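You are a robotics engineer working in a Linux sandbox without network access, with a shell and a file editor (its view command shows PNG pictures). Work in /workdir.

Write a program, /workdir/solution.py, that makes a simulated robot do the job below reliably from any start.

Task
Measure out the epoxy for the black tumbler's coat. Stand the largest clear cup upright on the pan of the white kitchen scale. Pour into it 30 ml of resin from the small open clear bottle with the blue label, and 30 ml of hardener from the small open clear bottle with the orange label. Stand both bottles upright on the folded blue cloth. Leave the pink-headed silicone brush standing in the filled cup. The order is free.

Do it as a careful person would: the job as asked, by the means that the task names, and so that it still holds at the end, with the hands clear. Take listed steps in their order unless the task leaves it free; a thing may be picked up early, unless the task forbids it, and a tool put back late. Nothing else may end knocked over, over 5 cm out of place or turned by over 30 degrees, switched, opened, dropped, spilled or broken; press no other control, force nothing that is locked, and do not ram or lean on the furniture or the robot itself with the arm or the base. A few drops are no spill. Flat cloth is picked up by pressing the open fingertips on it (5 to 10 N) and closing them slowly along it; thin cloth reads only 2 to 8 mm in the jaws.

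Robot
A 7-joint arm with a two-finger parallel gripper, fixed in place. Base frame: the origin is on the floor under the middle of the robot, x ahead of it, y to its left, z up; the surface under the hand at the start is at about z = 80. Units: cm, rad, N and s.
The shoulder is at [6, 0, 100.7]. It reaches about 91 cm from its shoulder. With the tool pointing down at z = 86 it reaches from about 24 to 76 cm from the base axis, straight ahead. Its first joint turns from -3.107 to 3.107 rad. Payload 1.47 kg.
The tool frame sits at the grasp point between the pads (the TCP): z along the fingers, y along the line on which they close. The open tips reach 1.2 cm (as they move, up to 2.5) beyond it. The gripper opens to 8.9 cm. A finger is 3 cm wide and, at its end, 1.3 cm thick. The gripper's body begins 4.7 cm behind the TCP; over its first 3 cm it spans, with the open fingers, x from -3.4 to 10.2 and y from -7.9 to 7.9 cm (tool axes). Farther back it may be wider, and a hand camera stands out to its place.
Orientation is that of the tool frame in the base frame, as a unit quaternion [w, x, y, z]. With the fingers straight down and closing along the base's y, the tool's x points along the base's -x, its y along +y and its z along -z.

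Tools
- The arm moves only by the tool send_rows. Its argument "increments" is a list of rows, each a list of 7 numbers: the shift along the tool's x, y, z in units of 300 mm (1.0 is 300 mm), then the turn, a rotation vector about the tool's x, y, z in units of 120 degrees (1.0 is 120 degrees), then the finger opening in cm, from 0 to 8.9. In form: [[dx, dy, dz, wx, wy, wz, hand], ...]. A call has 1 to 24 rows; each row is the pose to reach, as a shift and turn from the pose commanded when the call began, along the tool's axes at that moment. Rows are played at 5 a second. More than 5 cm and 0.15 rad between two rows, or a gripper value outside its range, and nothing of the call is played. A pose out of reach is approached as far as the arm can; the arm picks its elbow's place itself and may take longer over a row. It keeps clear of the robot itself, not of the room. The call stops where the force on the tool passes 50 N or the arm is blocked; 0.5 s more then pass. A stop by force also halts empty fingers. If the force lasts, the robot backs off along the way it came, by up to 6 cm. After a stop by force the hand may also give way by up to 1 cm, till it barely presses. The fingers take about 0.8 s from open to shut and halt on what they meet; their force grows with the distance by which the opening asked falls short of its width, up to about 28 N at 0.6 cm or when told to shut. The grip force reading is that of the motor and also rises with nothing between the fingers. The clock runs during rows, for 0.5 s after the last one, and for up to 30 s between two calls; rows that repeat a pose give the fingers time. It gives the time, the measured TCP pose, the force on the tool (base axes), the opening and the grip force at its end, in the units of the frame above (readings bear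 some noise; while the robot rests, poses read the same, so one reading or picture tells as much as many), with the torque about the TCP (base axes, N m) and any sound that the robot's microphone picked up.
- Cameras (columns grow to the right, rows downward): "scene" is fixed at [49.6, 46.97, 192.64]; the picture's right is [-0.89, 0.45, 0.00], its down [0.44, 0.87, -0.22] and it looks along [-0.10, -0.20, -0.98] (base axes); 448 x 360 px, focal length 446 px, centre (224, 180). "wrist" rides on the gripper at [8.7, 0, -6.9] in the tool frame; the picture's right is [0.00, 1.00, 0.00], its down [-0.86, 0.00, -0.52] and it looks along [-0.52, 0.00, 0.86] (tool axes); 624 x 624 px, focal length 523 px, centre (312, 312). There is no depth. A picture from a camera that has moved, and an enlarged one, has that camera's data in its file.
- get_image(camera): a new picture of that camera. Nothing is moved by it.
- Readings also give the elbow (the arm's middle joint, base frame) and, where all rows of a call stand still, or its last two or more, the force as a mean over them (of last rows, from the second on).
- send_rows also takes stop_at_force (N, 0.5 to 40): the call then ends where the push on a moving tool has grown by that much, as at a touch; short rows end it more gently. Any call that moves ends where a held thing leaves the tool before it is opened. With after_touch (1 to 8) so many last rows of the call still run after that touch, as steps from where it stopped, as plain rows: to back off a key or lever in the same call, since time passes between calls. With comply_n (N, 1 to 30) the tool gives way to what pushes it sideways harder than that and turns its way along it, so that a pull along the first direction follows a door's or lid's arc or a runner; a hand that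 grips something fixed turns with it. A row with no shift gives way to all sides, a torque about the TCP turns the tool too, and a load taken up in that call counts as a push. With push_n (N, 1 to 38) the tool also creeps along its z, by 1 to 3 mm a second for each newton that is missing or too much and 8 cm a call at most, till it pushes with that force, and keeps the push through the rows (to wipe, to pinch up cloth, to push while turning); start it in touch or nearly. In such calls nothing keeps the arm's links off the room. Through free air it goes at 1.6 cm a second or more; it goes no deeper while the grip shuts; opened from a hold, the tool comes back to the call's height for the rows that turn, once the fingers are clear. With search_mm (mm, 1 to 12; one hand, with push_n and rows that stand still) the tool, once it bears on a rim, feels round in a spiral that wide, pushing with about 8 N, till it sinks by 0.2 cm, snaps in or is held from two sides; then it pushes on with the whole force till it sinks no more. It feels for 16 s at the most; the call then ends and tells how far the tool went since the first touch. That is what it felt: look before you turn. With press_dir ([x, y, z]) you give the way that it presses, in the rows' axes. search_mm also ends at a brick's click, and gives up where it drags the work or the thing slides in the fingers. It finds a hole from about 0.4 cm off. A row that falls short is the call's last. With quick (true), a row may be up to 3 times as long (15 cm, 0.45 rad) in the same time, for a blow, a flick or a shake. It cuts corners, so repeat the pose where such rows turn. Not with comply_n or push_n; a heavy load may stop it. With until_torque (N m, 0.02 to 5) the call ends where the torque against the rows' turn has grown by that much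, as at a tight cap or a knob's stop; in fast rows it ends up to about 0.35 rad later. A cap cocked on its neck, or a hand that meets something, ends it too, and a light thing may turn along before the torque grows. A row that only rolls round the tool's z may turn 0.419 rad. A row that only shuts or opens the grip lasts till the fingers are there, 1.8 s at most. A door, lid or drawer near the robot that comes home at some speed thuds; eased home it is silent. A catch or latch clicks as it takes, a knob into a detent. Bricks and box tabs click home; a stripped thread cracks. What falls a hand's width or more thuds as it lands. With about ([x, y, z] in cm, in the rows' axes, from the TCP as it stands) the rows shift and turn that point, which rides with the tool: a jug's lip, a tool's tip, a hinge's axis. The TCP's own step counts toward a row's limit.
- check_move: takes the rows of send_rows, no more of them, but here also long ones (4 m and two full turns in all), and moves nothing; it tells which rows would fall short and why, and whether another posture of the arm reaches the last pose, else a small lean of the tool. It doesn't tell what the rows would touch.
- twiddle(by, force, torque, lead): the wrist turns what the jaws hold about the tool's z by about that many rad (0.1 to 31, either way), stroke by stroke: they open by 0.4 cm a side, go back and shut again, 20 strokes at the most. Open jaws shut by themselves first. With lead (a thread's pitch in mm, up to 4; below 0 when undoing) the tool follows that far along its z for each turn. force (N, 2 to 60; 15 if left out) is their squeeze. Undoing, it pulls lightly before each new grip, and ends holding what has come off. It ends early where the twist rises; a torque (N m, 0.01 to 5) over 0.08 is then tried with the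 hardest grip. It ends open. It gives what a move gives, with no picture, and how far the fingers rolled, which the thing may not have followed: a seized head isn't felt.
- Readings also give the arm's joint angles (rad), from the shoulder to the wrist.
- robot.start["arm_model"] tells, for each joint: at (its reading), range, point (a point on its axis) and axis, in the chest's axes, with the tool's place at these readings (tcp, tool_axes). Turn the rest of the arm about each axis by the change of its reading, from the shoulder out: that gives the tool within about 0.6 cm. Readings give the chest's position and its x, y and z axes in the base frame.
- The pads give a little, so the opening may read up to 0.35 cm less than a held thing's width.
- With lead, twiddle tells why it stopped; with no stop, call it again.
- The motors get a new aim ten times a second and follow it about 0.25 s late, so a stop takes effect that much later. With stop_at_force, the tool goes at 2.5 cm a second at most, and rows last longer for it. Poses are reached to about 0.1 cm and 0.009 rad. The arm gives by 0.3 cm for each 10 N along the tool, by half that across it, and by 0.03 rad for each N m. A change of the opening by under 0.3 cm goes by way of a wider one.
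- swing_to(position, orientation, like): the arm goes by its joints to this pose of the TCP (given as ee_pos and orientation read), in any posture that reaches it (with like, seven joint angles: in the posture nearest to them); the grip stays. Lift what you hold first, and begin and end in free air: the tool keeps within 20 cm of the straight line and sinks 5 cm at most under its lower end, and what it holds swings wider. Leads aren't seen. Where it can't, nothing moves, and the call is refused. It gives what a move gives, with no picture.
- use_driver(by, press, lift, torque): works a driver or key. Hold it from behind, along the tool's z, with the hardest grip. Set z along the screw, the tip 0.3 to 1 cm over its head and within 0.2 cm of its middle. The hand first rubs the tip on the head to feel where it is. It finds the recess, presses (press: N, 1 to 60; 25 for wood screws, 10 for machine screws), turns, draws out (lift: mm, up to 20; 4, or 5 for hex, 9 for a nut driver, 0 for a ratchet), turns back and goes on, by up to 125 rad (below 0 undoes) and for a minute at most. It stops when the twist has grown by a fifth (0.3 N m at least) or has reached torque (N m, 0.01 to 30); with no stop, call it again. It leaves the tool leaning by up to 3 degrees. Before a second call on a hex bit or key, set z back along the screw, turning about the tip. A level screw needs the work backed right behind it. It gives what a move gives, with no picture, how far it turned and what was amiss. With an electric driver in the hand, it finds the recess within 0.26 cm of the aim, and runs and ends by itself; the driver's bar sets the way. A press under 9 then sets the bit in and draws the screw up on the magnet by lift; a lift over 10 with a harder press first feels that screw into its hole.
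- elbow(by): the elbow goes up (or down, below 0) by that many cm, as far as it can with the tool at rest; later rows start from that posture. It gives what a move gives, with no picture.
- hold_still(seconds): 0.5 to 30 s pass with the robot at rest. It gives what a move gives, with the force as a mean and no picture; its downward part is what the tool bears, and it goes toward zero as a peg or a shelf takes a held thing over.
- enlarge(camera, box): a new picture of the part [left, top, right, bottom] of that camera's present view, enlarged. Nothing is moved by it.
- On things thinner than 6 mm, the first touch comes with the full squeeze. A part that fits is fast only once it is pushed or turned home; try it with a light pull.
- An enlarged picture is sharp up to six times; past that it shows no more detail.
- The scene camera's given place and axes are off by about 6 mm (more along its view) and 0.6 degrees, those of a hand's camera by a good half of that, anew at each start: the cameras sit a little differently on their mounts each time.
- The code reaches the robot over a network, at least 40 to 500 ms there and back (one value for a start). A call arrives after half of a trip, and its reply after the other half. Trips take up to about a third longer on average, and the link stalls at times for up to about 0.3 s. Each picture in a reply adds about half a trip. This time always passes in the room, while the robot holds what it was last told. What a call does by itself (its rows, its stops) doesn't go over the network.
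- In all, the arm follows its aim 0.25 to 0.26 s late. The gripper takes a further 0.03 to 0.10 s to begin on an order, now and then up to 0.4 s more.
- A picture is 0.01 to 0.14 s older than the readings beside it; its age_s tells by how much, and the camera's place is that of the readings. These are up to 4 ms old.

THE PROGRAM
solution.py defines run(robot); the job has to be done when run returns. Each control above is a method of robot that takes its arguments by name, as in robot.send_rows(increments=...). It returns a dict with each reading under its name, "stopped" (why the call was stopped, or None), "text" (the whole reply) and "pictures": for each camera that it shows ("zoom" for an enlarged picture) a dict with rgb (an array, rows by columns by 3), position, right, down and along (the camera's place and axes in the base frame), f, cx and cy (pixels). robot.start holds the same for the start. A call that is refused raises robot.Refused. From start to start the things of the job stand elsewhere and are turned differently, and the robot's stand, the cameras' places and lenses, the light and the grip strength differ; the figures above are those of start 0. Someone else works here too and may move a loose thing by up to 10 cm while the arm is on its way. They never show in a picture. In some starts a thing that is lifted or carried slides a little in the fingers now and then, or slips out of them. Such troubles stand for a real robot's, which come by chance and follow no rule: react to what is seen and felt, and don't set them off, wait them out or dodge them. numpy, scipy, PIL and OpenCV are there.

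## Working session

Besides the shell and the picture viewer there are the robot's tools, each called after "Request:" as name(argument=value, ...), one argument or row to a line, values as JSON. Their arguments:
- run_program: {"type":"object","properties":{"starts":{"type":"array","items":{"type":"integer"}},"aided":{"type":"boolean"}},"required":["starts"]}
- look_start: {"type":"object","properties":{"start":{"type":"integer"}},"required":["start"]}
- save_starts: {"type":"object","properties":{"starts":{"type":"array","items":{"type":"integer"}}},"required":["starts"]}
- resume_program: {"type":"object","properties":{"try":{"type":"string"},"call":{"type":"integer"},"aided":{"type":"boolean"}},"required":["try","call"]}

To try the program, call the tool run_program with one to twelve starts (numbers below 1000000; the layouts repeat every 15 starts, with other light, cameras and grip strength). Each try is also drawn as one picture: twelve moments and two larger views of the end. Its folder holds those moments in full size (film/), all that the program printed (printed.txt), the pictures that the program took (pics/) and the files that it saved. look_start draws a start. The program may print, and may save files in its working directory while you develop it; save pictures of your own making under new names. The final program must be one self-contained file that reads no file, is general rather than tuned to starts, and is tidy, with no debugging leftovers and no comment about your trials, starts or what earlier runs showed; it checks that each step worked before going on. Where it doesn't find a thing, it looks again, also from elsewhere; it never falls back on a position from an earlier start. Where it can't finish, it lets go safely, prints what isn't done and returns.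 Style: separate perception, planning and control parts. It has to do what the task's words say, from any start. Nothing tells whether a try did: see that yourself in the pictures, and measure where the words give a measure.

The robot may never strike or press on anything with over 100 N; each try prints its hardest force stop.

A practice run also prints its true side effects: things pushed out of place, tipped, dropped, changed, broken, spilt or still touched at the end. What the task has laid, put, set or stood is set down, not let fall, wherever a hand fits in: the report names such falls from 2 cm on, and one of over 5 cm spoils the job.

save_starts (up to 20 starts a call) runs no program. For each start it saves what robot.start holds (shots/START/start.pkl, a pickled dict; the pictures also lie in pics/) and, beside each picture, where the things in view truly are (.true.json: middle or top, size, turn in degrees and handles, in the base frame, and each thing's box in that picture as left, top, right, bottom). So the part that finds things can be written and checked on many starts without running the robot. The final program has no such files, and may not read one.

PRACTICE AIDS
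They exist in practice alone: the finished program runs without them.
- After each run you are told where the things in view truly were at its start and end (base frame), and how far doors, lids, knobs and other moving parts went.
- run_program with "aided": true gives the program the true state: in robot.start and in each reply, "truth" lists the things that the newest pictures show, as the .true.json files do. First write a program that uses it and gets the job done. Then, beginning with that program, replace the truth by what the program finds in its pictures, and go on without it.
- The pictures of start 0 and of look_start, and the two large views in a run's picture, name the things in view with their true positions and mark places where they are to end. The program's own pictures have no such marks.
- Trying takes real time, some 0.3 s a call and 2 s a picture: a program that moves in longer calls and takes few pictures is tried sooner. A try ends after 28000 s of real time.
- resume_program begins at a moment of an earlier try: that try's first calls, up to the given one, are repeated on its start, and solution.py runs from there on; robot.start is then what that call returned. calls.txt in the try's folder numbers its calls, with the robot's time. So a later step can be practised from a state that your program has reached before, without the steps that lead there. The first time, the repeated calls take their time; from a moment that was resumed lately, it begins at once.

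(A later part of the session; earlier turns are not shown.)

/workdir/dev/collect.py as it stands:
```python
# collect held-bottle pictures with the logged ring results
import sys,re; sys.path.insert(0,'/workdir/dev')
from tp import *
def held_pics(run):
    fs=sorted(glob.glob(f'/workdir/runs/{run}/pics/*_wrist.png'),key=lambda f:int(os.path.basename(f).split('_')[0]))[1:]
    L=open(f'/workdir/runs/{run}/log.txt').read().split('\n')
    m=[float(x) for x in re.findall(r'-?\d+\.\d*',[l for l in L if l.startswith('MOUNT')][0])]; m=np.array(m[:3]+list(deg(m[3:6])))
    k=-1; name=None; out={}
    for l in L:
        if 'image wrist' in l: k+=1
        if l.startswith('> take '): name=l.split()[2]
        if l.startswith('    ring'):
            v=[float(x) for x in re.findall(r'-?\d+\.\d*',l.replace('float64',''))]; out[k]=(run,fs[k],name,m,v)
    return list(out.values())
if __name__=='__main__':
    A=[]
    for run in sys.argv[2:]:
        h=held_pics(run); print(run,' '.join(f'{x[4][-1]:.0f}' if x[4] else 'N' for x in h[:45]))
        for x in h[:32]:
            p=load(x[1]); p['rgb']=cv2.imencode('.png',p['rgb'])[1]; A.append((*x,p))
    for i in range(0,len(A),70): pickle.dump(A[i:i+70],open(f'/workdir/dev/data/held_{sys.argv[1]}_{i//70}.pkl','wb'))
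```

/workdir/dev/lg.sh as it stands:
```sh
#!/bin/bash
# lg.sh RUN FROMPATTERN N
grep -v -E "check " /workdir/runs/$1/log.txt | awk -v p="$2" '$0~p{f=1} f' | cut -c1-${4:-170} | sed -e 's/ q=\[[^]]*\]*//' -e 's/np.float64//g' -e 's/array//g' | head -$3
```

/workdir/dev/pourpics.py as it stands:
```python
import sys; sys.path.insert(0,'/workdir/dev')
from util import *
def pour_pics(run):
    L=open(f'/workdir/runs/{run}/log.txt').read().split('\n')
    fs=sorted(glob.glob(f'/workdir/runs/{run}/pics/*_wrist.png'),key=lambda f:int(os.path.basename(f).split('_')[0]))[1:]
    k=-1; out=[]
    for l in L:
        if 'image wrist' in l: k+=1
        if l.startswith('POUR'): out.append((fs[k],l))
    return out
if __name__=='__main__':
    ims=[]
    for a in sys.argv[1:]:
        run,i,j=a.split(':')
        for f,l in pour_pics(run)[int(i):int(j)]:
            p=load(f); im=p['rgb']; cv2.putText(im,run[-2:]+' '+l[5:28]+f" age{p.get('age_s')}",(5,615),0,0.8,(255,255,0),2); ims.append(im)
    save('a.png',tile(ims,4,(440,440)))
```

Request:
run_program(
  starts=[48,40,50,52,47,49,55,56],
  aided=true,
)

```text
start 48: the program ran to its end; ended at 393 s after 209 calls; force stops 0; side effects: none; picture: runs/021_start48/film.png
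truly, at the start (base frame, cm): large mixing cup middle [55.4, 24.0, 84.5], turned -67.0 degrees; kitchen scale pan top [46.5, 39.5, 81.8], turned -45.0 degrees; fast resin bottle middle [39.1, 52.4, 86.9], turned 12.0 degrees; folded cleaning cloth middle [18.9, 59.1, 81.0], turned -170.0 degrees; fast hardener bottle middle [60.3, 11.8, 86.9], turned 82.0 degrees; silicone brush middle [64.1, 6.2, 80.5], turned -45.0 degrees; big cup top [55.4, 24.0, 80.4], turned -67.0 degrees
truly, at the end (base frame, cm): large mixing cup middle [46.4, 40.0, 86.3], turned -45.0 degrees; kitchen scale pan top [46.5, 39.5, 81.8], turned -45.0 degrees; fast resin bottle middle [16.8, 62.5, 88.9], turned 45.0 degrees; folded cleaning cloth middle [18.9, 59.1, 81.0], turned -170.0 degrees; fast hardener bottle middle [22.8, 56.0, 88.9], turned 138.0 degrees; silicone brush middle [44.7, 41.1, 89.0], turned -123.0 degrees; big cup top [46.4, 40.0, 82.2], turned -45.0 degrees; kitchen scale middle [45.2, 38.2, 80.9], turned -45.0 degrees; kitchen scale tare button middle [43.1, 28.2, 81.9], slid to -0.0 (shut 0.0, open 0.2); mixing cup middle [42.0, 66.1, 83.3], turned -48.0 degrees; turner switch middle [59.8, 67.4, 94.1], turned to -12.0 degrees (shut -12.0, open 12.0); drive socket middle [63.4, 63.9, 89.6], turned to 0.0 degrees (shut 0.0, open 360.0); cup turner middle [68.3, 58.9, 86.9], turned -45.0 degrees; turner arm middle [74.6, 52.7, 89.6], turned 135.0 degrees; mixing cup middle [36.7, 72.8, 83.3], turned -63.0 degrees
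truly, parts that move: turner switch turns from -12 (shut) to 12 (open) degrees: -12 at the start, -12 to -12 on the way, -12 at the end; kitchen scale tare button slides from 0 (shut) to 2 (open) mm: -0 at the start, -0 to -0 on the way, -0 at the end; drive socket turns from 0 (shut) to 360 (open) degrees: 0 at the start, 0 to 0 on the way, 0 at the end
Poured: 31 g of resin, 30 g of hardener
Done.

start 40: the program ran to its end; ended at 366 s after 220 calls; force stops 0; side effects: none; picture: runs/021_start40/film.png
truly, at the start (base frame, cm): large mixing cup middle [64.3, 22.5, 84.5], turned 78.0 degrees; kitchen scale pan top [43.0, 35.9, 81.8], turned -45.0 degrees; fast resin bottle middle [34.0, 47.9, 86.9], turned -18.0 degrees; folded cleaning cloth middle [17.5, 56.2, 81.0], turned 145.0 degrees; fast hardener bottle middle [53.6, 11.5, 86.9], turned 131.0 degrees; silicone brush middle [60.6, 2.7, 80.5], turned -45.0 degrees; big cup top [64.3, 22.5, 80.4], turned 78.0 degrees; kitchen scale middle [41.7, 34.6, 80.9], turned -45.0 degrees; kitchen scale tare button middle [39.5, 24.7, 81.9], slid to -0.0 (shut 0.0, open 0.2)
truly, at the end (base frame, cm): large mixing cup middle [42.9, 35.7, 86.3], turned 119.0 degrees; kitchen scale pan top [43.0, 35.9, 81.8], turned -45.0 degrees; fast resin bottle middle [12.6, 55.3, 88.9], turned 5.0 degrees; folded cleaning cloth middle [17.5, 56.2, 81.0], turned 145.0 degrees; fast hardener bottle middle [18.2, 51.4, 88.9], turned -149.0 degrees; silicone brush middle [41.2, 36.8, 89.0], turned -116.0 degrees; big cup top [42.9, 35.7, 82.2], turned 119.0 degrees; kitchen scale tare button middle [39.5, 24.7, 81.9], slid to -0.0 (shut 0.0, open 0.2); kitchen scale middle [41.7, 34.6,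 80.9], turned -45.0 degrees; mixing cup middle [38.5, 62.6, 83.3], turned -49.0 degrees; cup turner middle [64.8, 55.4, 86.9], turned -45.0 degrees; turner arm middle [71.1, 49.1, 89.6], turned 135.0 degrees; mixing cup middle [33.2, 69.3, 83.3], turned -63.0 degrees
truly, parts that move: kitchen scale tare button slides from 0 (shut) to 2 (open) mm: -0 at the start, -0 to -0 on the way, -0 at the end; drive socket turns from 0 (shut) to 360 (open) degrees: 0 at the start, 0 to 0 on the way, 0 at the end; turner switch turns from -12 (shut) to 12 (open) degrees: -12 at the start, -12 to -12 on the way, -12 at the end
Poured: 31 g of resin, 31 g of hardener
Done.

start 50: the program ran to its end; ended at 356 s after 216 calls; force stops 0; side effects: none; picture: runs/021_start50/film.png
truly, at the start (base frame, cm): large mixing cup middle [73.8, -5.3, 84.5], turned 6.0 degrees; kitchen scale pan top [43.0, 28.9, 81.8], turned -45.0 degrees; fast resin bottle middle [27.3, 39.3, 86.9], turned -116.0 degrees; folded cleaning cloth middle [14.0, 50.8, 81.0], turned 45.0 degrees; fast hardener bottle middle [55.2, 8.4, 86.9], turned 54.0 degrees; silicone brush middle [60.6, -4.4, 80.5], turned -45.0 degrees; big cup top [73.8, -5.3, 80.4], turned 6.0 degrees; kitchen scale tare button middle [39.5, 17.6, 81.9], slid to -0.0 (shut 0.0, open 0.2); kitchen scale middle [41.7, 27.6, 80.9], turned -45.0 degrees
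truly, at the end (base frame, cm): large mixing cup middle [43.0, 28.8, 86.3], turned 47.0 degrees; kitchen scale pan top [43.0, 28.9, 81.8], turned -45.0 degrees; fast resin bottle middle [11.5, 53.2, 88.9], turned -101.0 degrees; folded cleaning cloth middle [14.0, 50.8, 81.0], turned 45.0 degrees; fast hardener bottle middle [16.8, 48.0, 88.9], turned 121.0 degrees; silicone brush middle [41.3, 30.0, 89.0], turned -130.0 degrees; big cup top [43.0, 28.8, 82.2], turned 47.0 degrees; kitchen scale middle [41.7, 27.6, 80.9], turned -45.0 degrees; kitchen scale tare button middle [39.5, 17.6, 81.9], slid to -0.0 (shut 0.0, open 0.2); mixing cup middle [38.5, 55.5, 83.3], turned -48.0 degrees; turner switch middle [56.2, 56.8, 94.1], turned to -12.0 degrees (shut -12.0, open 12.0); drive socket middle [59.9, 53.3, 89.6], turned to 0.0 degrees (shut 0.0, open 360.0); cup turner middle [64.7, 48.3, 86.9], turned -45.0 degrees; turner arm middle [71.0, 42.1, 89.6], turned 135.0 degrees; mixing cup middle [33.2, 62.2, 83.3], turned -63.0 degrees
truly, parts that move: kitchen scale tare button slides from 0 (shut) to 2 (open) mm: -0 at the start, -0 to -0 on the way, -0 at the end; turner switch turns from -12 (shut) to 12 (open) degrees: -12 at the start, -12 to -12 on the way, -12 at the end; drive socket turns from 0 (shut) to 360 (open) degrees: 0 at the start, 0 to 0 on the way, 0 at the end
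Poured: 31 g of resin, 30 g of hardener
Done.

start 52: the program ran to its end; ended at 489 s after 232 calls; force stops 0; side effects: none; picture: runs/021_start52/film.png
truly, at the start (base frame, cm): large mixing cup middle [60.1, 21.8, 84.5], turned 99.0 degrees; kitchen scale pan top [43.0, 35.9, 81.8], turned -45.0 degrees; fast resin bottle middle [21.8, 42.8, 86.9], turned -21.0 degrees; folded cleaning cloth middle [16.2, 58.7, 81.0], turned -45.0 degrees; fast hardener bottle middle [70.7, 10.9, 86.9], turned -28.0 degrees; silicone brush middle [60.6, 2.7, 80.5], turned -45.0 degrees; big cup top [60.1, 21.8, 80.4], turned 99.0 degrees; kitchen scale tare button middle [39.5, 24.7, 81.9], slid to -0.0 (shut 0.0, open 0.2); kitchen scale middle [41.7, 34.7, 80.9], turned -45.0 degrees
truly, at the end (base frame, cm): large mixing cup middle [43.0, 36.5, 86.3], turned 126.0 degrees; kitchen scale pan top [43.0, 35.9, 81.8], turned -45.0 degrees; fast resin bottle middle [11.5, 58.1, 88.9], turned -9.0 degrees; folded cleaning cloth middle [16.2, 58.7, 81.0], turned -45.0 degrees; fast hardener bottle middle [21.1, 58.5, 88.9], turned 62.0 degrees; silicone brush middle [41.2, 37.2, 88.9], turned -99.0 degrees; big cup top [43.0, 36.5, 82.2], turned 126.0 degrees; kitchen scale middle [41.7, 34.7, 80.9], turned -45.0 degrees; kitchen scale tare button middle [39.5, 24.7, 81.9], slid to -0.0 (shut 0.0, open 0.2); mixing cup middle [38.5, 62.6, 83.3], turned -48.0 degrees; turner switch middle [56.2, 63.9, 94.1], turned to -12.0 degrees (shut -12.0, open 12.0); drive socket middle [59.9, 60.4, 89.6], turned to 0.0 degrees (shut 0.0, open 360.0); cup turner middle [64.7, 55.4, 86.9], turned -45.0 degrees; turner arm middle [71.0, 49.2, 89.6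], turned 135.0 degrees; mixing cup middle [33.2, 69.3, 83.3], turned -63.0 degrees
truly, parts that move: kitchen scale tare button slides from 0 (shut) to 2 (open) mm: -0 at the start, -0 to -0 on the way, -0 at the end; turner switch turns from -12 (shut) to 12 (open) degrees: -12 at the start, -12 to -12 on the way, -12 at the end; drive socket turns from 0 (shut) to 360 (open) degrees: 0 at the start, 0 to 0 on the way, 0 at the end
Setback: the brush is not where it was
Poured: 31 g of resin, 30 g of hardener
Done.

start 47: the program ran to its end; ended at 377 s after 224 calls; force stops 0; side effects: none; picture: runs/021_start47/film.png
truly, at the start (base frame, cm): large mixing cup middle [59.6, 10.4, 84.5], turned -139.0 degrees; kitchen scale pan top [46.5, 32.4, 81.8], turned -45.0 degrees; fast resin bottle middle [36.5, 48.2, 86.9], turned 18.0 degrees; folded cleaning cloth middle [16.6, 55.1, 81.0], turned 65.0 degrees; fast hardener bottle middle [51.8, 16.2, 86.9], turned 154.0 degrees; silicone brush middle [64.1, -0.8, 80.5], turned -45.0 degrees; big cup top [59.6, 10.4, 80.4], turned -139.0 degrees; kitchen scale middle [45.3, 31.1, 80.9], turned -45.0 degrees; kitchen scale tare button middle [43.1, 21.1, 81.9], slid to -0.0 (shut 0.0, open 0.2)
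truly, at the end (base frame, cm): large mixing cup middle [46.8, 32.3, 86.3], turned -115.0 degrees; fast resin bottle middle [13.6, 56.7, 88.9], turned 48.0 degrees; folded cleaning cloth middle [16.6, 55.1, 81.0], turned 65.0 degrees; fast hardener bottle middle [18.1, 50.6, 88.9], turned -152.0 degrees; silicone brush middle [44.9, 33.3, 89.0], turned -128.0 degrees; big cup top [46.8, 32.3, 82.2], turned -115.0 degrees; kitchen scale middle [45.3, 31.1, 80.9], turned -45.0 degrees; kitchen scale tare button middle [43.1, 21.1, 81.9], slid to -0.0 (shut 0.0, open 0.2); mixing cup middle [42.1, 59.0, 83.3], turned -49.0 degrees; cup turner middle [68.3, 51.8, 86.9], turned -45.0 degrees; mixing cup middle [36.8, 65.8, 83.3], turned -63.0 degrees
truly, parts that move: kitchen scale tare button slides from 0 (shut) to 2 (open) mm: -0 at the start, -0 to -0 on the way, -0 at the end; turner switch turns from -12 (shut) to 12 (open) degrees: -12 at the start, -12 to -12 on the way, -12 at the end; drive socket turns from 0 (shut) to 360 (open) degrees: 0 at the start, 0 to 0 on the way, 0 at the end
Poured: 31 g of resin, 31 g of hardener
Done.

start 49: the program ran to its end; ended at 406 s after 207 calls; force stops 0; side effects: none; picture: runs/021_start49/film.png
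truly, at the start (base frame, cm): large mixing cup middle [80.3, 16.7, 84.5], turned 25.0 degrees; kitchen scale pan top [46.5, 39.5, 81.8], turned -45.0 degrees; fast resin bottle middle [30.5, 47.9, 86.9], turned 94.0 degrees; folded cleaning cloth middle [18.1, 61.5, 81.0], turned 142.0 degrees; fast hardener bottle middle [58.6, 25.8, 86.9], turned -71.0 degrees; silicone brush middle [64.1, 6.2, 80.5], turned -45.0 degrees; big cup top [80.3, 16.7, 80.4], turned 25.0 degrees
truly, at the end (base frame, cm): large mixing cup middle [46.8, 39.5, 86.3], turned 55.0 degrees; fast resin bottle middle [13.4, 61.0, 88.9], turned 114.0 degrees; folded cleaning cloth middle [18.1, 61.5, 81.0], turned 142.0 degrees; fast hardener bottle middle [18.6, 56.7, 88.9], turned -9.0 degrees; silicone brush middle [44.9, 40.3, 89.0], turned -123.0 degrees; big cup top [46.8, 39.5, 82.2], turned 55.0 degrees; kitchen scale tare button middle [43.1, 28.2, 81.9], slid to -0.0 (shut 0.0, open 0.2); kitchen scale middle [45.2, 38.2, 80.9], turned -45.0 degrees; turner switch middle [59.8, 67.4, 94.1], turned to -12.0 degrees (shut -12.0, open 12.0); mixing cup middle [42.0, 66.1, 83.3], turned -48.0 degrees; drive socket middle [63.4, 63.9, 89.6], turned to 0.0 degrees (shut 0.0, open 360.0); cup turner middle [68.3, 58.9, 86.9], turned -45.0 degrees; turner arm middle [74.6, 52.7, 89.6], turned 135.0 degrees; mixing cup middle [36.7, 72.8, 83.3], turned -63.0 degrees
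truly, parts that move: turner switch turns from -12 (shut) to 12 (open) degrees: -12 at the start, -12 to -12 on the way, -12 at the end; kitchen scale tare button slides from 0 (shut) to 2 (open) mm: -0 at the start, -0 to -0 on the way, -0 at the end; drive socket turns from 0 (shut) to 360 (open) degrees: 0 at the start, 0 to 0 on the way, 0 at the end
Poured: 31 g of resin, 30 g of hardener
Done.

start 55: the program ran to its end; ended at 356 s after 211 calls; force stops 0; side effects: none; picture: runs/021_start55/film.png
truly, at the start (base frame, cm): large mixing cup middle [64.3, 22.5, 84.5], turned 78.0 degrees; kitchen scale pan top [43.0, 35.9, 81.8], turned -45.0 degrees; fast resin bottle middle [34.0, 47.9, 86.9], turned -18.0 degrees; folded cleaning cloth middle [17.4, 56.2, 81.0], turned 145.0 degrees; fast hardener bottle middle [53.6, 11.5, 86.9], turned 131.0 degrees; silicone brush middle [60.6, 2.7, 80.5], turned -45.0 degrees; big cup top [64.3, 22.5, 80.4], turned 78.0 degrees
truly, at the end (base frame, cm): large mixing cup middle [43.0, 36.1, 86.3], turned 119.0 degrees; kitchen scale pan top [43.0, 35.9, 81.8], turned -45.0 degrees; fast resin bottle middle [12.8, 55.4, 88.9], turned 5.0 degrees; folded cleaning cloth middle [17.4, 56.2, 81.0], turned 145.0 degrees; fast hardener bottle middle [18.5, 51.5, 88.9], turned -156.0 degrees; silicone brush middle [41.3, 37.1, 88.9], turned -121.0 degrees; big cup top [43.0, 36.1, 82.2], turned 119.0 degrees; kitchen scale tare button middle [39.5, 24.7, 81.9], slid to -0.0 (shut 0.0, open 0.2); kitchen scale middle [41.7, 34.7, 80.9], turned -45.0 degrees; mixing cup middle [38.5, 62.6, 83.3], turned -48.0 degrees; turner switch middle [56.2, 63.9, 94.1], turned to -12.0 degrees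 (shut -12.0, open 12.0); drive socket middle [59.9, 60.4, 89.6], turned to 0.0 degrees (shut 0.0, open 360.0); cup turner middle [64.7, 55.4, 86.9], turned -45.0 degrees; turner arm middle [71.0, 49.2, 89.6], turned 135.0 degrees; mixing cup middle [33.2, 69.3, 83.3], turned -63.0 degrees
truly, parts that move: turner switch turns from -12 (shut) to 12 (open) degrees: -12 at the start, -12 to -12 on the way, -12 at the end; drive socket turns from 0 (shut) to 360 (open) degrees: 0 at the start, 0 to 0 on the way, 0 at the end; kitchen scale tare button slides from 0 (shut) to 2 (open) mm: -0 at the start, -0 to -0 on the way, -0 at the end
Poured: 33 g of resin, 30 g of hardener
Done.

start 56: the program ran to its end; ended at 550 s after 266 calls; force stops 0; side effects: none; picture: runs/021_start56/film.png
truly, at the start (base frame, cm): large mixing cup middle [62.8, 33.5, 84.5], turned -160.0 degrees; kitchen scale pan top [46.5, 39.5, 81.8], turned -45.0 degrees; fast resin bottle middle [23.7, 43.8, 86.9], turned 38.0 degrees; folded cleaning cloth middle [20.9, 63.1, 81.0], turned -147.0 degrees; fast hardener bottle middle [58.4, 19.5, 86.9], turned -36.0 degrees; silicone brush middle [64.1, 6.2, 80.5], turned -45.0 degrees; big cup top [62.8, 33.5, 80.4], turned -160.0 degrees; kitchen scale tare button middle [43.1, 28.2, 81.9], slid to -0.0 (shut 0.0, open 0.2)
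truly, at the end (base frame, cm): large mixing cup middle [46.5, 39.7, 86.3], turned -145.0 degrees; kitchen scale pan top [46.5, 39.5, 81.8], turned -45.0 degrees; fast resin bottle middle [16.8, 63.3, 88.9], turned 51.0 degrees; folded cleaning cloth middle [20.9, 63.1, 81.0], turned -147.0 degrees; fast hardener bottle middle [25.7, 62.0, 88.9], turned 36.0 degrees; silicone brush middle [44.8, 40.7, 89.0], turned -118.0 degrees; big cup top [46.5, 39.7, 82.2], turned -145.0 degrees; kitchen scale tare button middle [43.1, 28.2, 81.9], slid to -0.0 (shut 0.0, open 0.2); kitchen scale middle [45.2, 38.2, 80.9], turned -45.0 degrees; turner switch middle [59.8, 67.4, 94.1], turned to -12.0 degrees (shut -12.0, open 12.0); mixing cup middle [42.0, 66.1, 83.3], turned -48.0 degrees; drive socket middle [63.4, 63.9, 89.6], turned to 0.0 degrees (shut 0.0, open 360.0); cup turner middle [68.3, 58.9, 86.9], turned -45.0 degrees; turner arm middle [74.6, 52.7, 89.6], turned 135.0 degrees; mixing cup middle [36.7, 72.8, 83.3], turned -63.0 degrees
truly, parts that move: kitchen scale tare button slides from 0 (shut) to 2 (open) mm: -0 at the start, -0 to -0 on the way, -0 at the end; turner switch turns from -12 (shut) to 12 (open) degrees: -12 at the start, -12 to -12 on the way, -12 at the end; drive socket turns from 0 (shut) to 360 (open) degrees: 0 at the start, 0 to 0 on the way, 0 at the end
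Poured: 31 g of resin, 31 g of hardener
Done.
```

```bash
cd /workdir; cat > dev/sum.sh <<'E'
#!/bin/bash
for r in "$@"; do echo -n "$(basename $r): "; grep -h -E "^POUR|> take (resin|hardener)|hold_ n=0" $r/log.txt | sed -e 's/POUR tilt=//' -e 's/ shown=[0-9]* poured=/:/' -e 's/ onset=[0-9.]*//' -e 's/ unseen=0.0//' -e 's/> take \(.\).*/\1/' -e 's/.*hold_ n=0.*/WAIT/' | tr '\n' ' ' | cut -c1-260; echo -n "     brush: "; grep -A60 "> take brush" $r/log.txt | grep -E "TRUE silicone" | awk '{print $NF}' | head -9 | tr '\n' ' '; grep -h -E "^< brush_hold" $r/log.txt | sed -E 's/.*pitch=(np.float64\()?([0-9.]*).*/\2/' | awk '{printf "p%.0f ",$1*57.3}'; echo -n " searches $(grep -c '^> search' $r/log.txt) doubts $(grep -c '^> doubt' $r/log.txt) reads $(grep -c '^> read_tilted' $r/log.txt)"; echo; done
E
chmod +x dev/sum.sh; dev/sum.sh runs/021_*; grep -n -E "^> (search|doubt|calibrate|cup_is|bottle_is|take_b|move_|brush_is)|TRUE.*(silicone)" runs/021_start56/log.txt | cut -c1-120
```

```text
021_start40: r 89.0:4 93.3:18 93.3:26 91.9:29 91.6:31 h 89.0:8 92.0:20 91.4:26 90.5:29 90.0:31 
     brush: 80 80 93 53 30 30 p72 p59 p60  searches 1 doubts 0 reads 10
021_start47: r WAIT 88.0:1 unseen=6.0 WAIT 89.0:3 unseen=11.0 91.6:8 92.9:15 94.8:23 94.3:28 93.8:31 h 89.0:8 92.0:19 91.9:27 90.0:29 90.0:31 
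     brush: 90 90 103 53 28 28 p72 p70 p72  searches 1 doubts 0 reads 14
021_start48: r 89.0:5 WAIT 89.7:7 unseen=5.0 90.8:12 93.1:18 93.9:24 93.7:29 92.6:31 h 89.0:7 92.3:19 92.1:26 90.8:29 90.3:30 
     brush: 90 90 102 51 29 29 p72 p70 p71  searches 1 doubts 0 reads 13
021_start49: r 89.0:4 93.3:17 93.7:27 91.5:29 WAIT 91.6:31 h 89.0:7 92.3:19 92.1:27 90.2:29 90.1:30 
     brush: 90 90 103 51 28 28 p72 p71 p72  searches 1 doubts 0 reads 11
021_start50: r 89.0:5 93.0:16 94.0:27 WAIT 91.5:29 91.7:31 h 89.0:8 92.0:19 91.9:27 90.0:29 90.0:30 
     brush: 90 90 103 50 28 27 p72 p72 p72  searches 1 doubts 0 reads 11
021_start52: r 89.0:4 93.3:17 93.7:26 92.0:30 WAIT 90.7:30 unseen=1.0 WAIT 90.9:30 unseen=1.0 91.4:31 h 89.0:8 92.0:20 91.4:27 89.8:29 89.8:30 
     brush: 90 90 102 51 29 30 33 p72 p70 p70  searches 1 doubts 1 reads 14
021_start55: r 89.0:4 93.3:18 93.3:26 91.9:29 91.6:33 h 89.0:8 92.0:20 91.4:27 89.8:28 90.9:30 
     brush: 90 90 103 51 29 29 p72 p71 p71  searches 1 doubts 0 reads 10
021_start56: r 89.0:5 93.0:17 93.6:25 WAIT 91.4:25 unseen=3.9 WAIT 90.9:25 unseen=6.0 WAIT 91.2:25 unseen=6.0 WAIT 92.0:25 unseen=6.0 WAIT 88.8:25 unseen=6.0 WAIT 89.5:25 unseen=6.0 WAIT 90.2:25 unseen=6.0 WAIT 90.9:25 unseen=6.0 91.7:26 WAIT 92.5:27 unseen=2.2 92.0:28 WAI
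     brush: 90 90 103 51 28 28 p72 p71 p72  searches 1 doubts 0 reads 37
2:> search
15:> calibrate
47:> cup_is_on_pan
53:> move_cup
102:> cup_is_on_pan
113:> cup_is_on_pan
121:> take_bottle resin
364:> bottle_is_on_cloth resin
374:> cup_is_on_pan
382:> take_bottle hardener
484:> bottle_is_on_cloth hardener
491:> brush_is_in_cup
493:> move_brush
530:    TRUE silicone brush [64.2  6.2 80.6] -> [64.1  6.1 82.5] -44.0 90
532:    TRUE silicone brush [64.1  6.1 82.5] -> [ 64.    6.  102.7] -44.0 90
534:    TRUE silicone brush [ 64.    6.  102.7] -> [ 43.   36.4 103.6] -45.0 103
542:    TRUE silicone brush [ 43.   36.4 103.6] -> [43.  41.4 98.4] -118.0 51
547:    TRUE silicone brush [43.  41.3 98.3] -> [45.  40.6 90.9] -119.0 28
549:    TRUE silicone brush [45.  40.6 90.9] -> [45.1 40.5 89.1] -119.0 28
555:> brush_is_in_cup
563:> cup_is_on_pan
570:> bottle_is_on_cloth resin
576:> bottle_is_on_cloth hardener
582:> brush_is_in_cup
```

```bash
cd /workdir; dev/lg.sh 021_start52 "> move_brush" 50 150
```

```text
> move_brush
  #168 swing_to REFUSED it found no way there; nothing moved
  #169 send_ n=9 t=366.4 p=[35.4, 28.37, 105.93] o=8.85 F=[0.3, -0.1, 0.5]  
  #170 image wrist
    saw scale [43.08 35.96 81.8 ] s=0.91 err=0.10 | cup [43.02 36.38 81.8 ] s=0.78 err=0.12  1.9s
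> weigh
< weigh 75
  #171 swing n=0 t=372.6 p=[54.68, 2.34, 106.02] o=8.91 F=[0.0, 0.0, -0.7]  
  #172 elbow n=0 t=374.0 p=[54.66, 2.36, 106.01] o=8.91 F=[0.2, -0.6, -0.2]  
  #173 image wrist
    saw brush [66.02  8.08 80.  ] s=0.29 err=0.12  1.7s
> choose brush
< choose (([58.01, -0.22, 82.79]), 46, 0.0)
  #175 send_ n=7 t=379.4 p=[60.46, 2.23, 104.88] o=3.38 F=[-0.8, 0.4, 0.5]  
> drift brush
  #176 image wrist
    saw brush [66.05  8.1  80.  ] s=0.27 err=0.09 (of ('brush',)) 0.3s
< drift [0.03 0.02 0.  ]
  #177 send_ n=5 t=382.2 p=[60.39, 2.33, 88.88] o=3.38 F=[0.3, -0.9, -0.6]  
> drift brush
  #178 image wrist
    saw brush [66.08  8.08 80.  ] s=0.28 err=0.10 (of ('brush',)) 0.2s
< drift [0.05 0.   0.  ]
    TRUE silicone brush [60.6  2.7 80.5] -> [66.5  2.9 80.6] -48.0 90
  #179 send_ n=2 t=384.5 p=[59.52, 1.34, 86.4] o=3.38 F=[-0.2, -0.4, -0.4]  
> drift brush
    TRUE silicone brush [66.5  2.9 80.6] -> [68.4  3.2 80.6] -51.0 90
  #180 image wrist
    saw  (of ('brush',)) 0.0s
> doubt brush
> make_safe
  #181 send_ n=2 t=386.6 p=[60.34, 2.25, 88.87] o=3.38 F=[-0.5, 0.5, 1.1]  
  #182 send_ n=5 t=388.4 p=[60.32, 2.26, 104.98] o=3.38 F=[0.6, 0.3, -1.0]  
> brush_is_in_cup
  #183 swing n=0 t=391.1 p=[38.86, 32.15, 106.05] o=3.38 F=[-0.1, -0.2, 0.0]  
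  #184 elbow n=0 t=392.8 p=[38.82, 32.12, 105.99] o=3.38 F=[1.1, 0.0, -0.8]  
  #185 send_ n=2 t=395.4 p=[38.75, 32.18, 106.03] o=8.88 F=[0.0, -0.7, 0.4]  
  #186 image wrist
    saw scale [43.07 35.97 81.8 ] s=0.93 err=0.10 | cup [43.03 36.4  81.8 ] s=0.89 err=0.10  2.1s
  #187 swing_to REFUSED it found no way there; nothing moved
  #188 send_ n=2 t=400.3 p=[35.49, 28.45, 105.93] o=8.88 F=[-0.3, -0.3, 0.2]  
  #189 image wrist
    saw scale [43.06 35.95 81.8 ] s=0.92 err=0.07 | cup [43.   36.37 81.8 ] s=0.78 err=0.13  1.8s
> weigh
< weigh 75
< brush_is_in_cup False
> move_brush
  #190 image wrist
    saw scale [43.06 35.94 81.8 ] s=0.92 err=0.07 | cup [43.01 36.37 81.8 ] s=0.78 err=0.13  1.8s
> weigh
```

```bash
cd /workdir; dev/lg.sh 021_start56 "> take resin" 220 130 | grep -E "ring|POUR|TRUE|< read" | sed -e 's/\s\+/ /g' | awk '/^POUR/{print; next}{printf "%s | ",$0}' | cut -c1-260; echo; dev/lg.sh 021_start47 "> take resin" 90 130 | grep -E "ring|POUR|TRUE|< read" | sed -e 's/\s\+/ /g' | awk '/^POUR/{print; next}{printf "%s | ",$0}' | cut -c1-700;  echo; dev/lg.sh 021_start48 "> take resin" 90 130 | grep -E "ring|POUR|TRUE|< read" | sed -e 's/\s\+/ /g' | awk '/^POUR/{print; next}{printf "%s | ",$0}' | cut -c1-700; python3 dev/pourpics.py 021_start56:1:13
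```

```text
 ring (([ 4.11, 0. , -2.4 ]), (28.9)) |  TRUE fast resin bottle [23.7 43.8 86.9] -> [23.6 43.7 89. ] 38.0 0 |  TRUE fast resin bottle [23.6 43.7 89. ] -> [ 23.8 43.6 104.5] 38.0 0 |  TRUE fast resin bottle [ 23.8 43.6 104.5] -> [36.7 36.9 99.8] 37.0 0 |  ring 
 ring (([ 4.14, 0. , -2.41]), (28.3)) |  TRUE fast resin bottle [39.5 37.5 93.5] -> [38.4 37.3 94.2] 91.0 84 |  TRUE fast resin bottle [38.4 37.3 94.2] -> [39.4 37.4 93.8] 91.0 84 | < read_tilted 31 | POUR tilt=93.0 shown=31 poured=17 onset=85.0 unseen=0.0
 ring (([ 4.15, 0. , -2.42]), (28.7)) |  TRUE fast resin bottle [39.3 37.6 93.8] -> [38.4 37.3 93.9] 80.0 79 | < read_tilted 39 | POUR tilt=93.6 shown=39 poured=25 onset=85.4 unseen=0.0
 ring (([ 4.32, 0. , -2.56]), (25.0)) |  TRUE fast resin bottle [38.5 37.3 93.9] -> [39.4 37.4 93.1] 76.0 78 | < read_tilted 39 | < read_tilted 39 | POUR tilt=91.4 shown=39 poured=25 onset=84.4 unseen=3.9
 ring None | < read_tilted 39 | < read_tilted 39 | POUR tilt=90.9 shown=39 poured=25 onset=85.3 unseen=6.0
 ring None | < read_tilted 39 | < read_tilted 39 | POUR tilt=91.2 shown=39 poured=25 onset=86.0 unseen=6.0
 ring (([ 4.17, 0. , -2.43]), (28.2)) | < read_tilted 39 | < read_tilted 39 | POUR tilt=92.0 shown=39 poured=25 onset=86.7 unseen=6.0
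 ring (([ 4.16, 0. , -2.44]), (27.9)) | < read_tilted 39 | < read_tilted 39 | POUR tilt=88.8 shown=39 poured=25 onset=83.6 unseen=6.0
 ring (([ 4.07, 0. , -2.34]), (30.5)) | < read_tilted 39 | < read_tilted 39 | POUR tilt=89.5 shown=39 poured=25 onset=84.3 unseen=6.0
 ring (([ 4.07, 0. , -2.34]), (31.5)) | < read_tilted 39 | < read_tilted 39 | POUR tilt=90.2 shown=39 poured=25 onset=85.0 unseen=6.0
 ring (([ 4.17, 0. , -2.44]), (27.6)) | < read_tilted 39 | < read_tilted 39 | POUR tilt=90.9 shown=39 poured=25 onset=85.7 unseen=6.0
 ring (([ 4.16, 0. , -2.43]), (27.7)) | < read_tilted 40 | POUR tilt=91.7 shown=40 poured=26 onset=85.7 unseen=0.0
 ring (([ 4.16, 0. , -2.42]), (27.8)) | < read_tilted 40 | < read_tilted 41 | POUR tilt=92.5 shown=41 poured=27 onset=85.7 unseen=2.2
 ring (([ 4.18, 0. , -2.45]), (26.7)) | < read_tilted 42 | POUR tilt=92.0 shown=42 poured=28 onset=85.7 unseen=0.0
 ring (([ 4.16, 0. , -2.43]), (27.7)) | < read_tilted 43 | < read_tilted 43 | POUR tilt=92.7 shown=43 poured=29 onset=85.7 unseen=2.0
 ring (([ 4.18, 0. , -2.44]), (26.7)) | < read_tilted 44 | POUR tilt=91.7 shown=44 poured=30 onset=85.7 unseen=0.0
 ring (([ 4.16, 0. , -2.44]), (27.3)) | < read_tilted 44 | < read_tilted 44 | POUR tilt=91.5 shown=44 poured=30 onset=85.7 unseen=1.0
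 ring (([ 4.14, 0. , -2.43]), (27.4)) | < read_tilted 44 | < read_tilted 44 | POUR tilt=91.7 shown=44 poured=30 onset=86.4 unseen=1.0
 ring (([ 4.17, 0. , -2.4 ]), (27.6)) | < read_tilted 44 | < read_tilted 45 | POUR tilt=92.4 shown=45 poured=31 onset=86.4 unseen=0.0
 ring (([ 4.17, 0. , -2.43]), (27.1)) |  TRUE fast resin bottle [39.4 37.5 93.4] -> [37.1 36.9 99.9] 37.0 2 |  ring (([ 4.19, 0. , -2.43]), (27.8)) |  TRUE fast resin bottle [37.1 36.9 99.9] -> [ 36.9 36.8 104.5] 37.0 2 |  TRUE fast resin bottle [ 36.9 36.8 10

 ring (([ 3.99, 0. , -2.38]), (29.3)) |  TRUE fast resin bottle [36.5 48.2 86.9] -> [36.5 48.2 89. ] 18.0 0 |  TRUE fast resin bottle [36.5 48.2 89. ] -> [ 36.1 48.1 104.3] 18.0 0 |  TRUE fast resin bottle [ 36.1 48.1 104.3] -> [37. 30.2 99.6] 25.0 1 |  ring (([ 3.92, 0. , -2.6 ]), (28.6)) |  ring (([ 3.92, 0. , -2.6 ]), (28.6)) |  TRUE fast resin bottle [37. 30.2 99.6] -> [38.2 30.7 93.9] 42.0 64 |  ring (([ 3.94, 0. , -2.58]), (29.7)) |  TRUE fast resin bottle [38.5 30.7 93.7] -> [39.5 31. 93.1] 60.0 77 | < read_tilted 15 | < read_tilted 15 | POUR tilt=88.0 shown=15 poured=1 onset=83.0 unseen=6.0
 ring (([ 3.91, 0. , -2.56]), (28.7)) | < read_tilted 15 | < read_tilted 17 | POUR tilt=89.0 shown=17 poured=3 onset=84.5 unseen=11.0
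 ring (([ 3.91, 0. , -2.55]), (28.4)) | < read_tilted 22 | POUR tilt=91.6 shown=22 poured=8 onset=84.5 unseen=0.0
 ring (([ 3.92, 0. , -2.56]), (29.5)) | < read_tilted 29 | POUR tilt=92.9 shown=29 poured=15 onset=86.0 unseen=0.0
 ring (([ 3.88, 0. , -2.56]), (28.4)) | < read_tilted 37 | POUR tilt=94.8 shown=37 poured=23 onset=86.8 unseen=0.0
 ring (([ 3.87, 0. , -2.57]), (29.2)) | < read_tilted 42 | POUR tilt=94.3 shown=42 poured=28 onset=86.9 unseen=0.0
 ring (([ 3.91, 0. , -2.54]), (28.6)) | < read_tilted 45 | POUR tilt=93.8 shown=45 poured=31 onset=86.9 unseen=0.0
 ring (([ 3.93, 0. , -2.58]), (28.2)) |  TRUE fast resin bottle [39.5 30.8 93.4] -> [37.2 30.3 99.8] 25.0 2 |  ring (([ 3.91, 0. , -2.59]), (28.4)) |  TRUE fast resin bottle [37.1 30.3 99.8] -> [ 37.1 30.5 104.2] 25.0 2 |  TRUE fast resin bottle [ 37.1 30.5 104.3] -> [ 13.3 56.7 104.2] 48.0 5 |  TRUE fast resin bottle [ 13.3 56.7 104.2] -> [13.2 56.5 90.5] 48.0 4 | 

 ring (([ 4.01, -0. , -2.4 ]), (29.0)) |  TRUE fast resin bottle [39.1 52.5 86.9] -> [39.2 52.5 88.9] 13.0 0 |  TRUE fast resin bottle [39.2 52.5 88.9] -> [ 39. 52.4 104.3] 13.0 0 |  TRUE fast resin bottle [ 39. 52.5 104.4] -> [36.9 37.3 99.9] 22.0 0 |  ring (([ 4.02, -0. , -2.44]), (28.7)) |  ring (([ 4.02, -0. , -2.44]), (28.7)) |  TRUE fast resin bottle [36.9 37.3 99.9] -> [38. 37.5 93.9] 30.0 66 |  ring (([ 4.05, -0. , -2.45]), (28.8)) |  TRUE fast resin bottle [38.3 37.6 93.9] -> [39.2 37.8 93.3] 63.0 80 | < read_tilted 19 | POUR tilt=89.0 shown=19 poured=5 onset=85.0 unseen=0.0
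 ring (([ 4.08, 0. , -2.2 ]), (29.2)) | < read_tilted 21 | < read_tilted 21 | POUR tilt=89.7 shown=21 poured=7 onset=84.0 unseen=5.0
 ring (([ 4.1 , 0. , -2.24]), (29.2)) | < read_tilted 26 | POUR tilt=90.8 shown=26 poured=12 onset=84.0 unseen=0.0
 ring (([ 4.08, 0. , -2.21]), (29.4)) | < read_tilted 32 | POUR tilt=93.1 shown=32 poured=18 onset=85.5 unseen=0.0
 ring (([ 4.09, 0. , -2.22]), (29.3)) | < read_tilted 38 | POUR tilt=93.9 shown=38 poured=24 onset=86.4 unseen=0.0
 ring (([ 4.13, 0. , -2.22]), (29.2)) | < read_tilted 43 | POUR tilt=93.7 shown=43 poured=29 onset=86.2 unseen=0.0
 ring (([ 4.08, 0. , -2.2 ]), (29.1)) | < read_tilted 45 | POUR tilt=92.6 shown=45 poured=31 onset=86.2 unseen=0.0
 ring (([ 4.08, 0. , -2.21]), (28.7)) |  TRUE fast resin bottle [39.3 37.9 93.6] -> [36.8 37.2 99.9] 27.0 2 |  ring (([ 4.08, 0. , -2.23]), (29.5)) |  TRUE fast resin bottle [36.8 37.2 99.9] -> [ 36.9 37.2 104.3] 27.0 1 |  TRUE fast resin bottle [ 36.9 37.2 104.3] -> [ 16.5 62.6 104.3] 41.0 1 |  TRUE fast resin bottle [ 16.5 62.5 104.3] -> [16.8 62. 91.3] 41.0 1 |  TRUE fast resin bottle [16.6 62.3 91.6] -> [16.6 62.3 89. ] 45.0 2 | 
```

View /workdir/view/a.png

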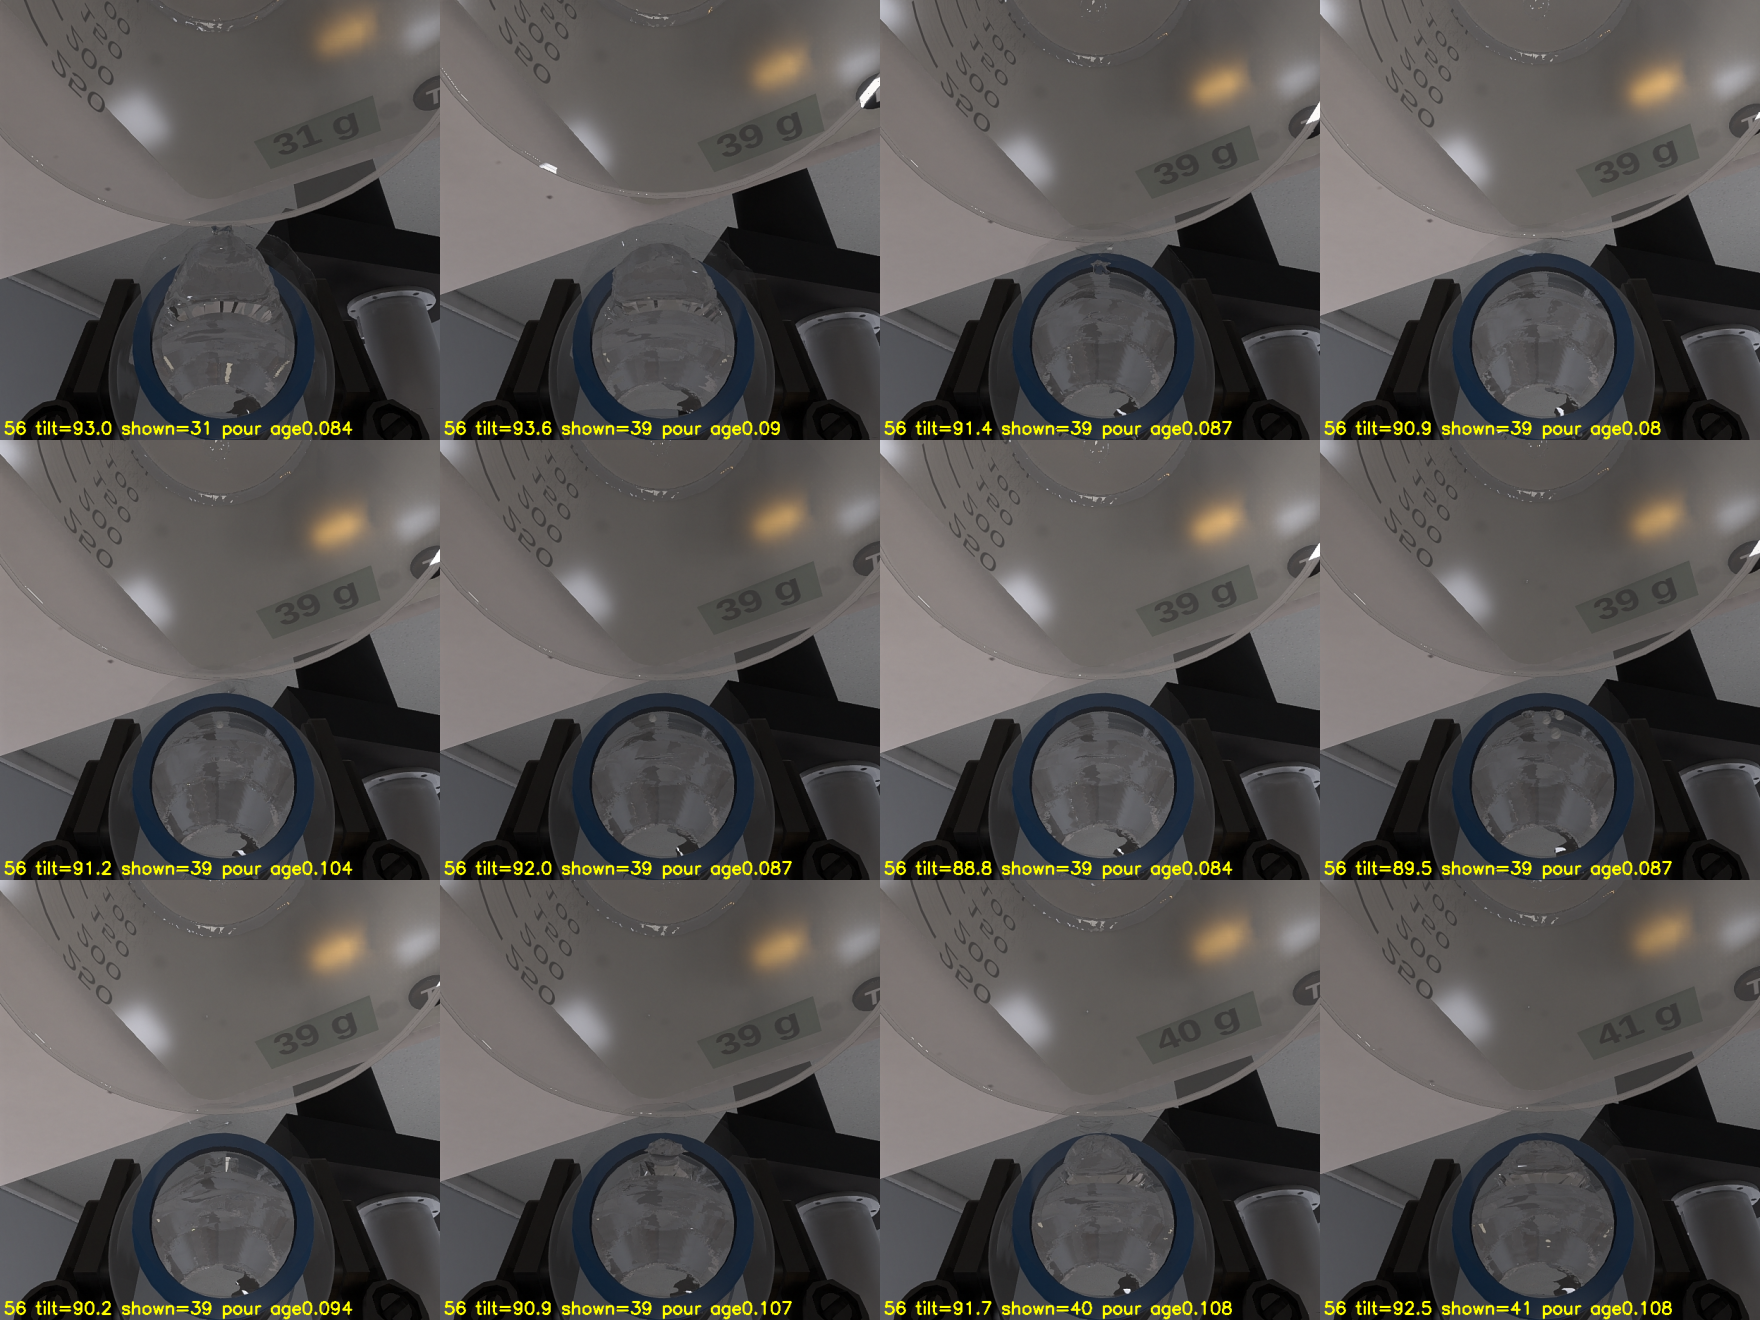

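```bash
cd /workdir; grep -A22 -m1 "POUR tilt=93.0 shown=31" runs/021_start56/log.txt | cut -c1-190; cp -r runs/021_start56/log.txt /tmp/l56.txt; python3 dev/collect.py b 021_start56 021_start47 021_start48 021_start52 021_start55 021_start49
```

```text
POUR tilt=93.0 shown=31 poured=17 onset=85.0 unseen=0.0
    ring (array([ 4.15,  0.  , -2.42]), np.float64(28.7))
  #94 send_ n=24 t=176.1 p=[39.8, 37.76, 93.86] o=5.09 F=[0.6, -0.1, -0.2] q=[0.62 0.47 0.17 1.49 0.12 1.57 0.48]  
> read_tilted 31
  #95 image wrist
    TRUE fast resin bottle [39.3 37.6 93.8] -> [38.4 37.3 93.9] 80.0 79
  #96 send_ n=2 t=178.0 p=[38.93, 37.43, 93.93] o=5.09 F=[-0.6, -0.4, -1.1] q=[0.63 0.36 0.17 1.63 0.1  1.45 0.49]  
  #97 image wrist
< read_tilted 39
POUR tilt=93.6 shown=39 poured=25 onset=85.4 unseen=0.0
    ring (array([ 4.32,  0.  , -2.56]), np.float64(25.0))
    TRUE fast resin bottle [38.5 37.3 93.9] -> [39.4 37.4 93.1] 76.0 78
  #98 send_ n=24 t=184.5 p=[39.83, 37.58, 93.19] o=5.09 F=[-0.1, 1.2, -2.2] q=[0.63 0.36 0.17 1.65 0.09 1.4  0.49]  
> read_tilted 39
  #99 image wrist
< read_tilted 39
  #100 hold_ n=0 t=189.0 p=[39.83, 37.58, 93.18] o=5.09 F=[-0.2, 0.3, -1.5] q=[0.63 0.36 0.17 1.65 0.09 1.4  0.49]  
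> read_tilted 39
  #101 image wrist
< read_tilted 39
POUR tilt=91.4 shown=39 poured=25 onset=84.4 unseen=3.9
    ring None
  #102 send_ n=24 t=195.4 p=[39.69, 37.67, 93.21] o=5.09 F=[0.0, -0.2, -1.9] q=[0.63 0.37 0.17 1.64 0.08 1.4  0.49]  
021_start56 29 28 28 28 29 25 N N 28 28 30 32 28 28 28 27 28 27 27 27 28 27 28 29 30 29 30 29 29 29 28 29
021_start47 29 29 30 29 28 30 28 29 29 28 28 29 30 30 30 30 30 30 30 30
021_start48 29 29 29 29 29 29 29 29 29 29 30 29 30 30 28 29 29 29 28 30
021_start52 29 28 29 29 29 29 27 28 28 29 28 28 29 30 28 28 28 29 29 29
021_start55 30 28 29 29 29 28 28 29 28 29 30 30 29 30 30 29 30 30
021_start49 30 28 29 27 28 28 27 28 29 29 29 30 29 29 29 29 29 30
```

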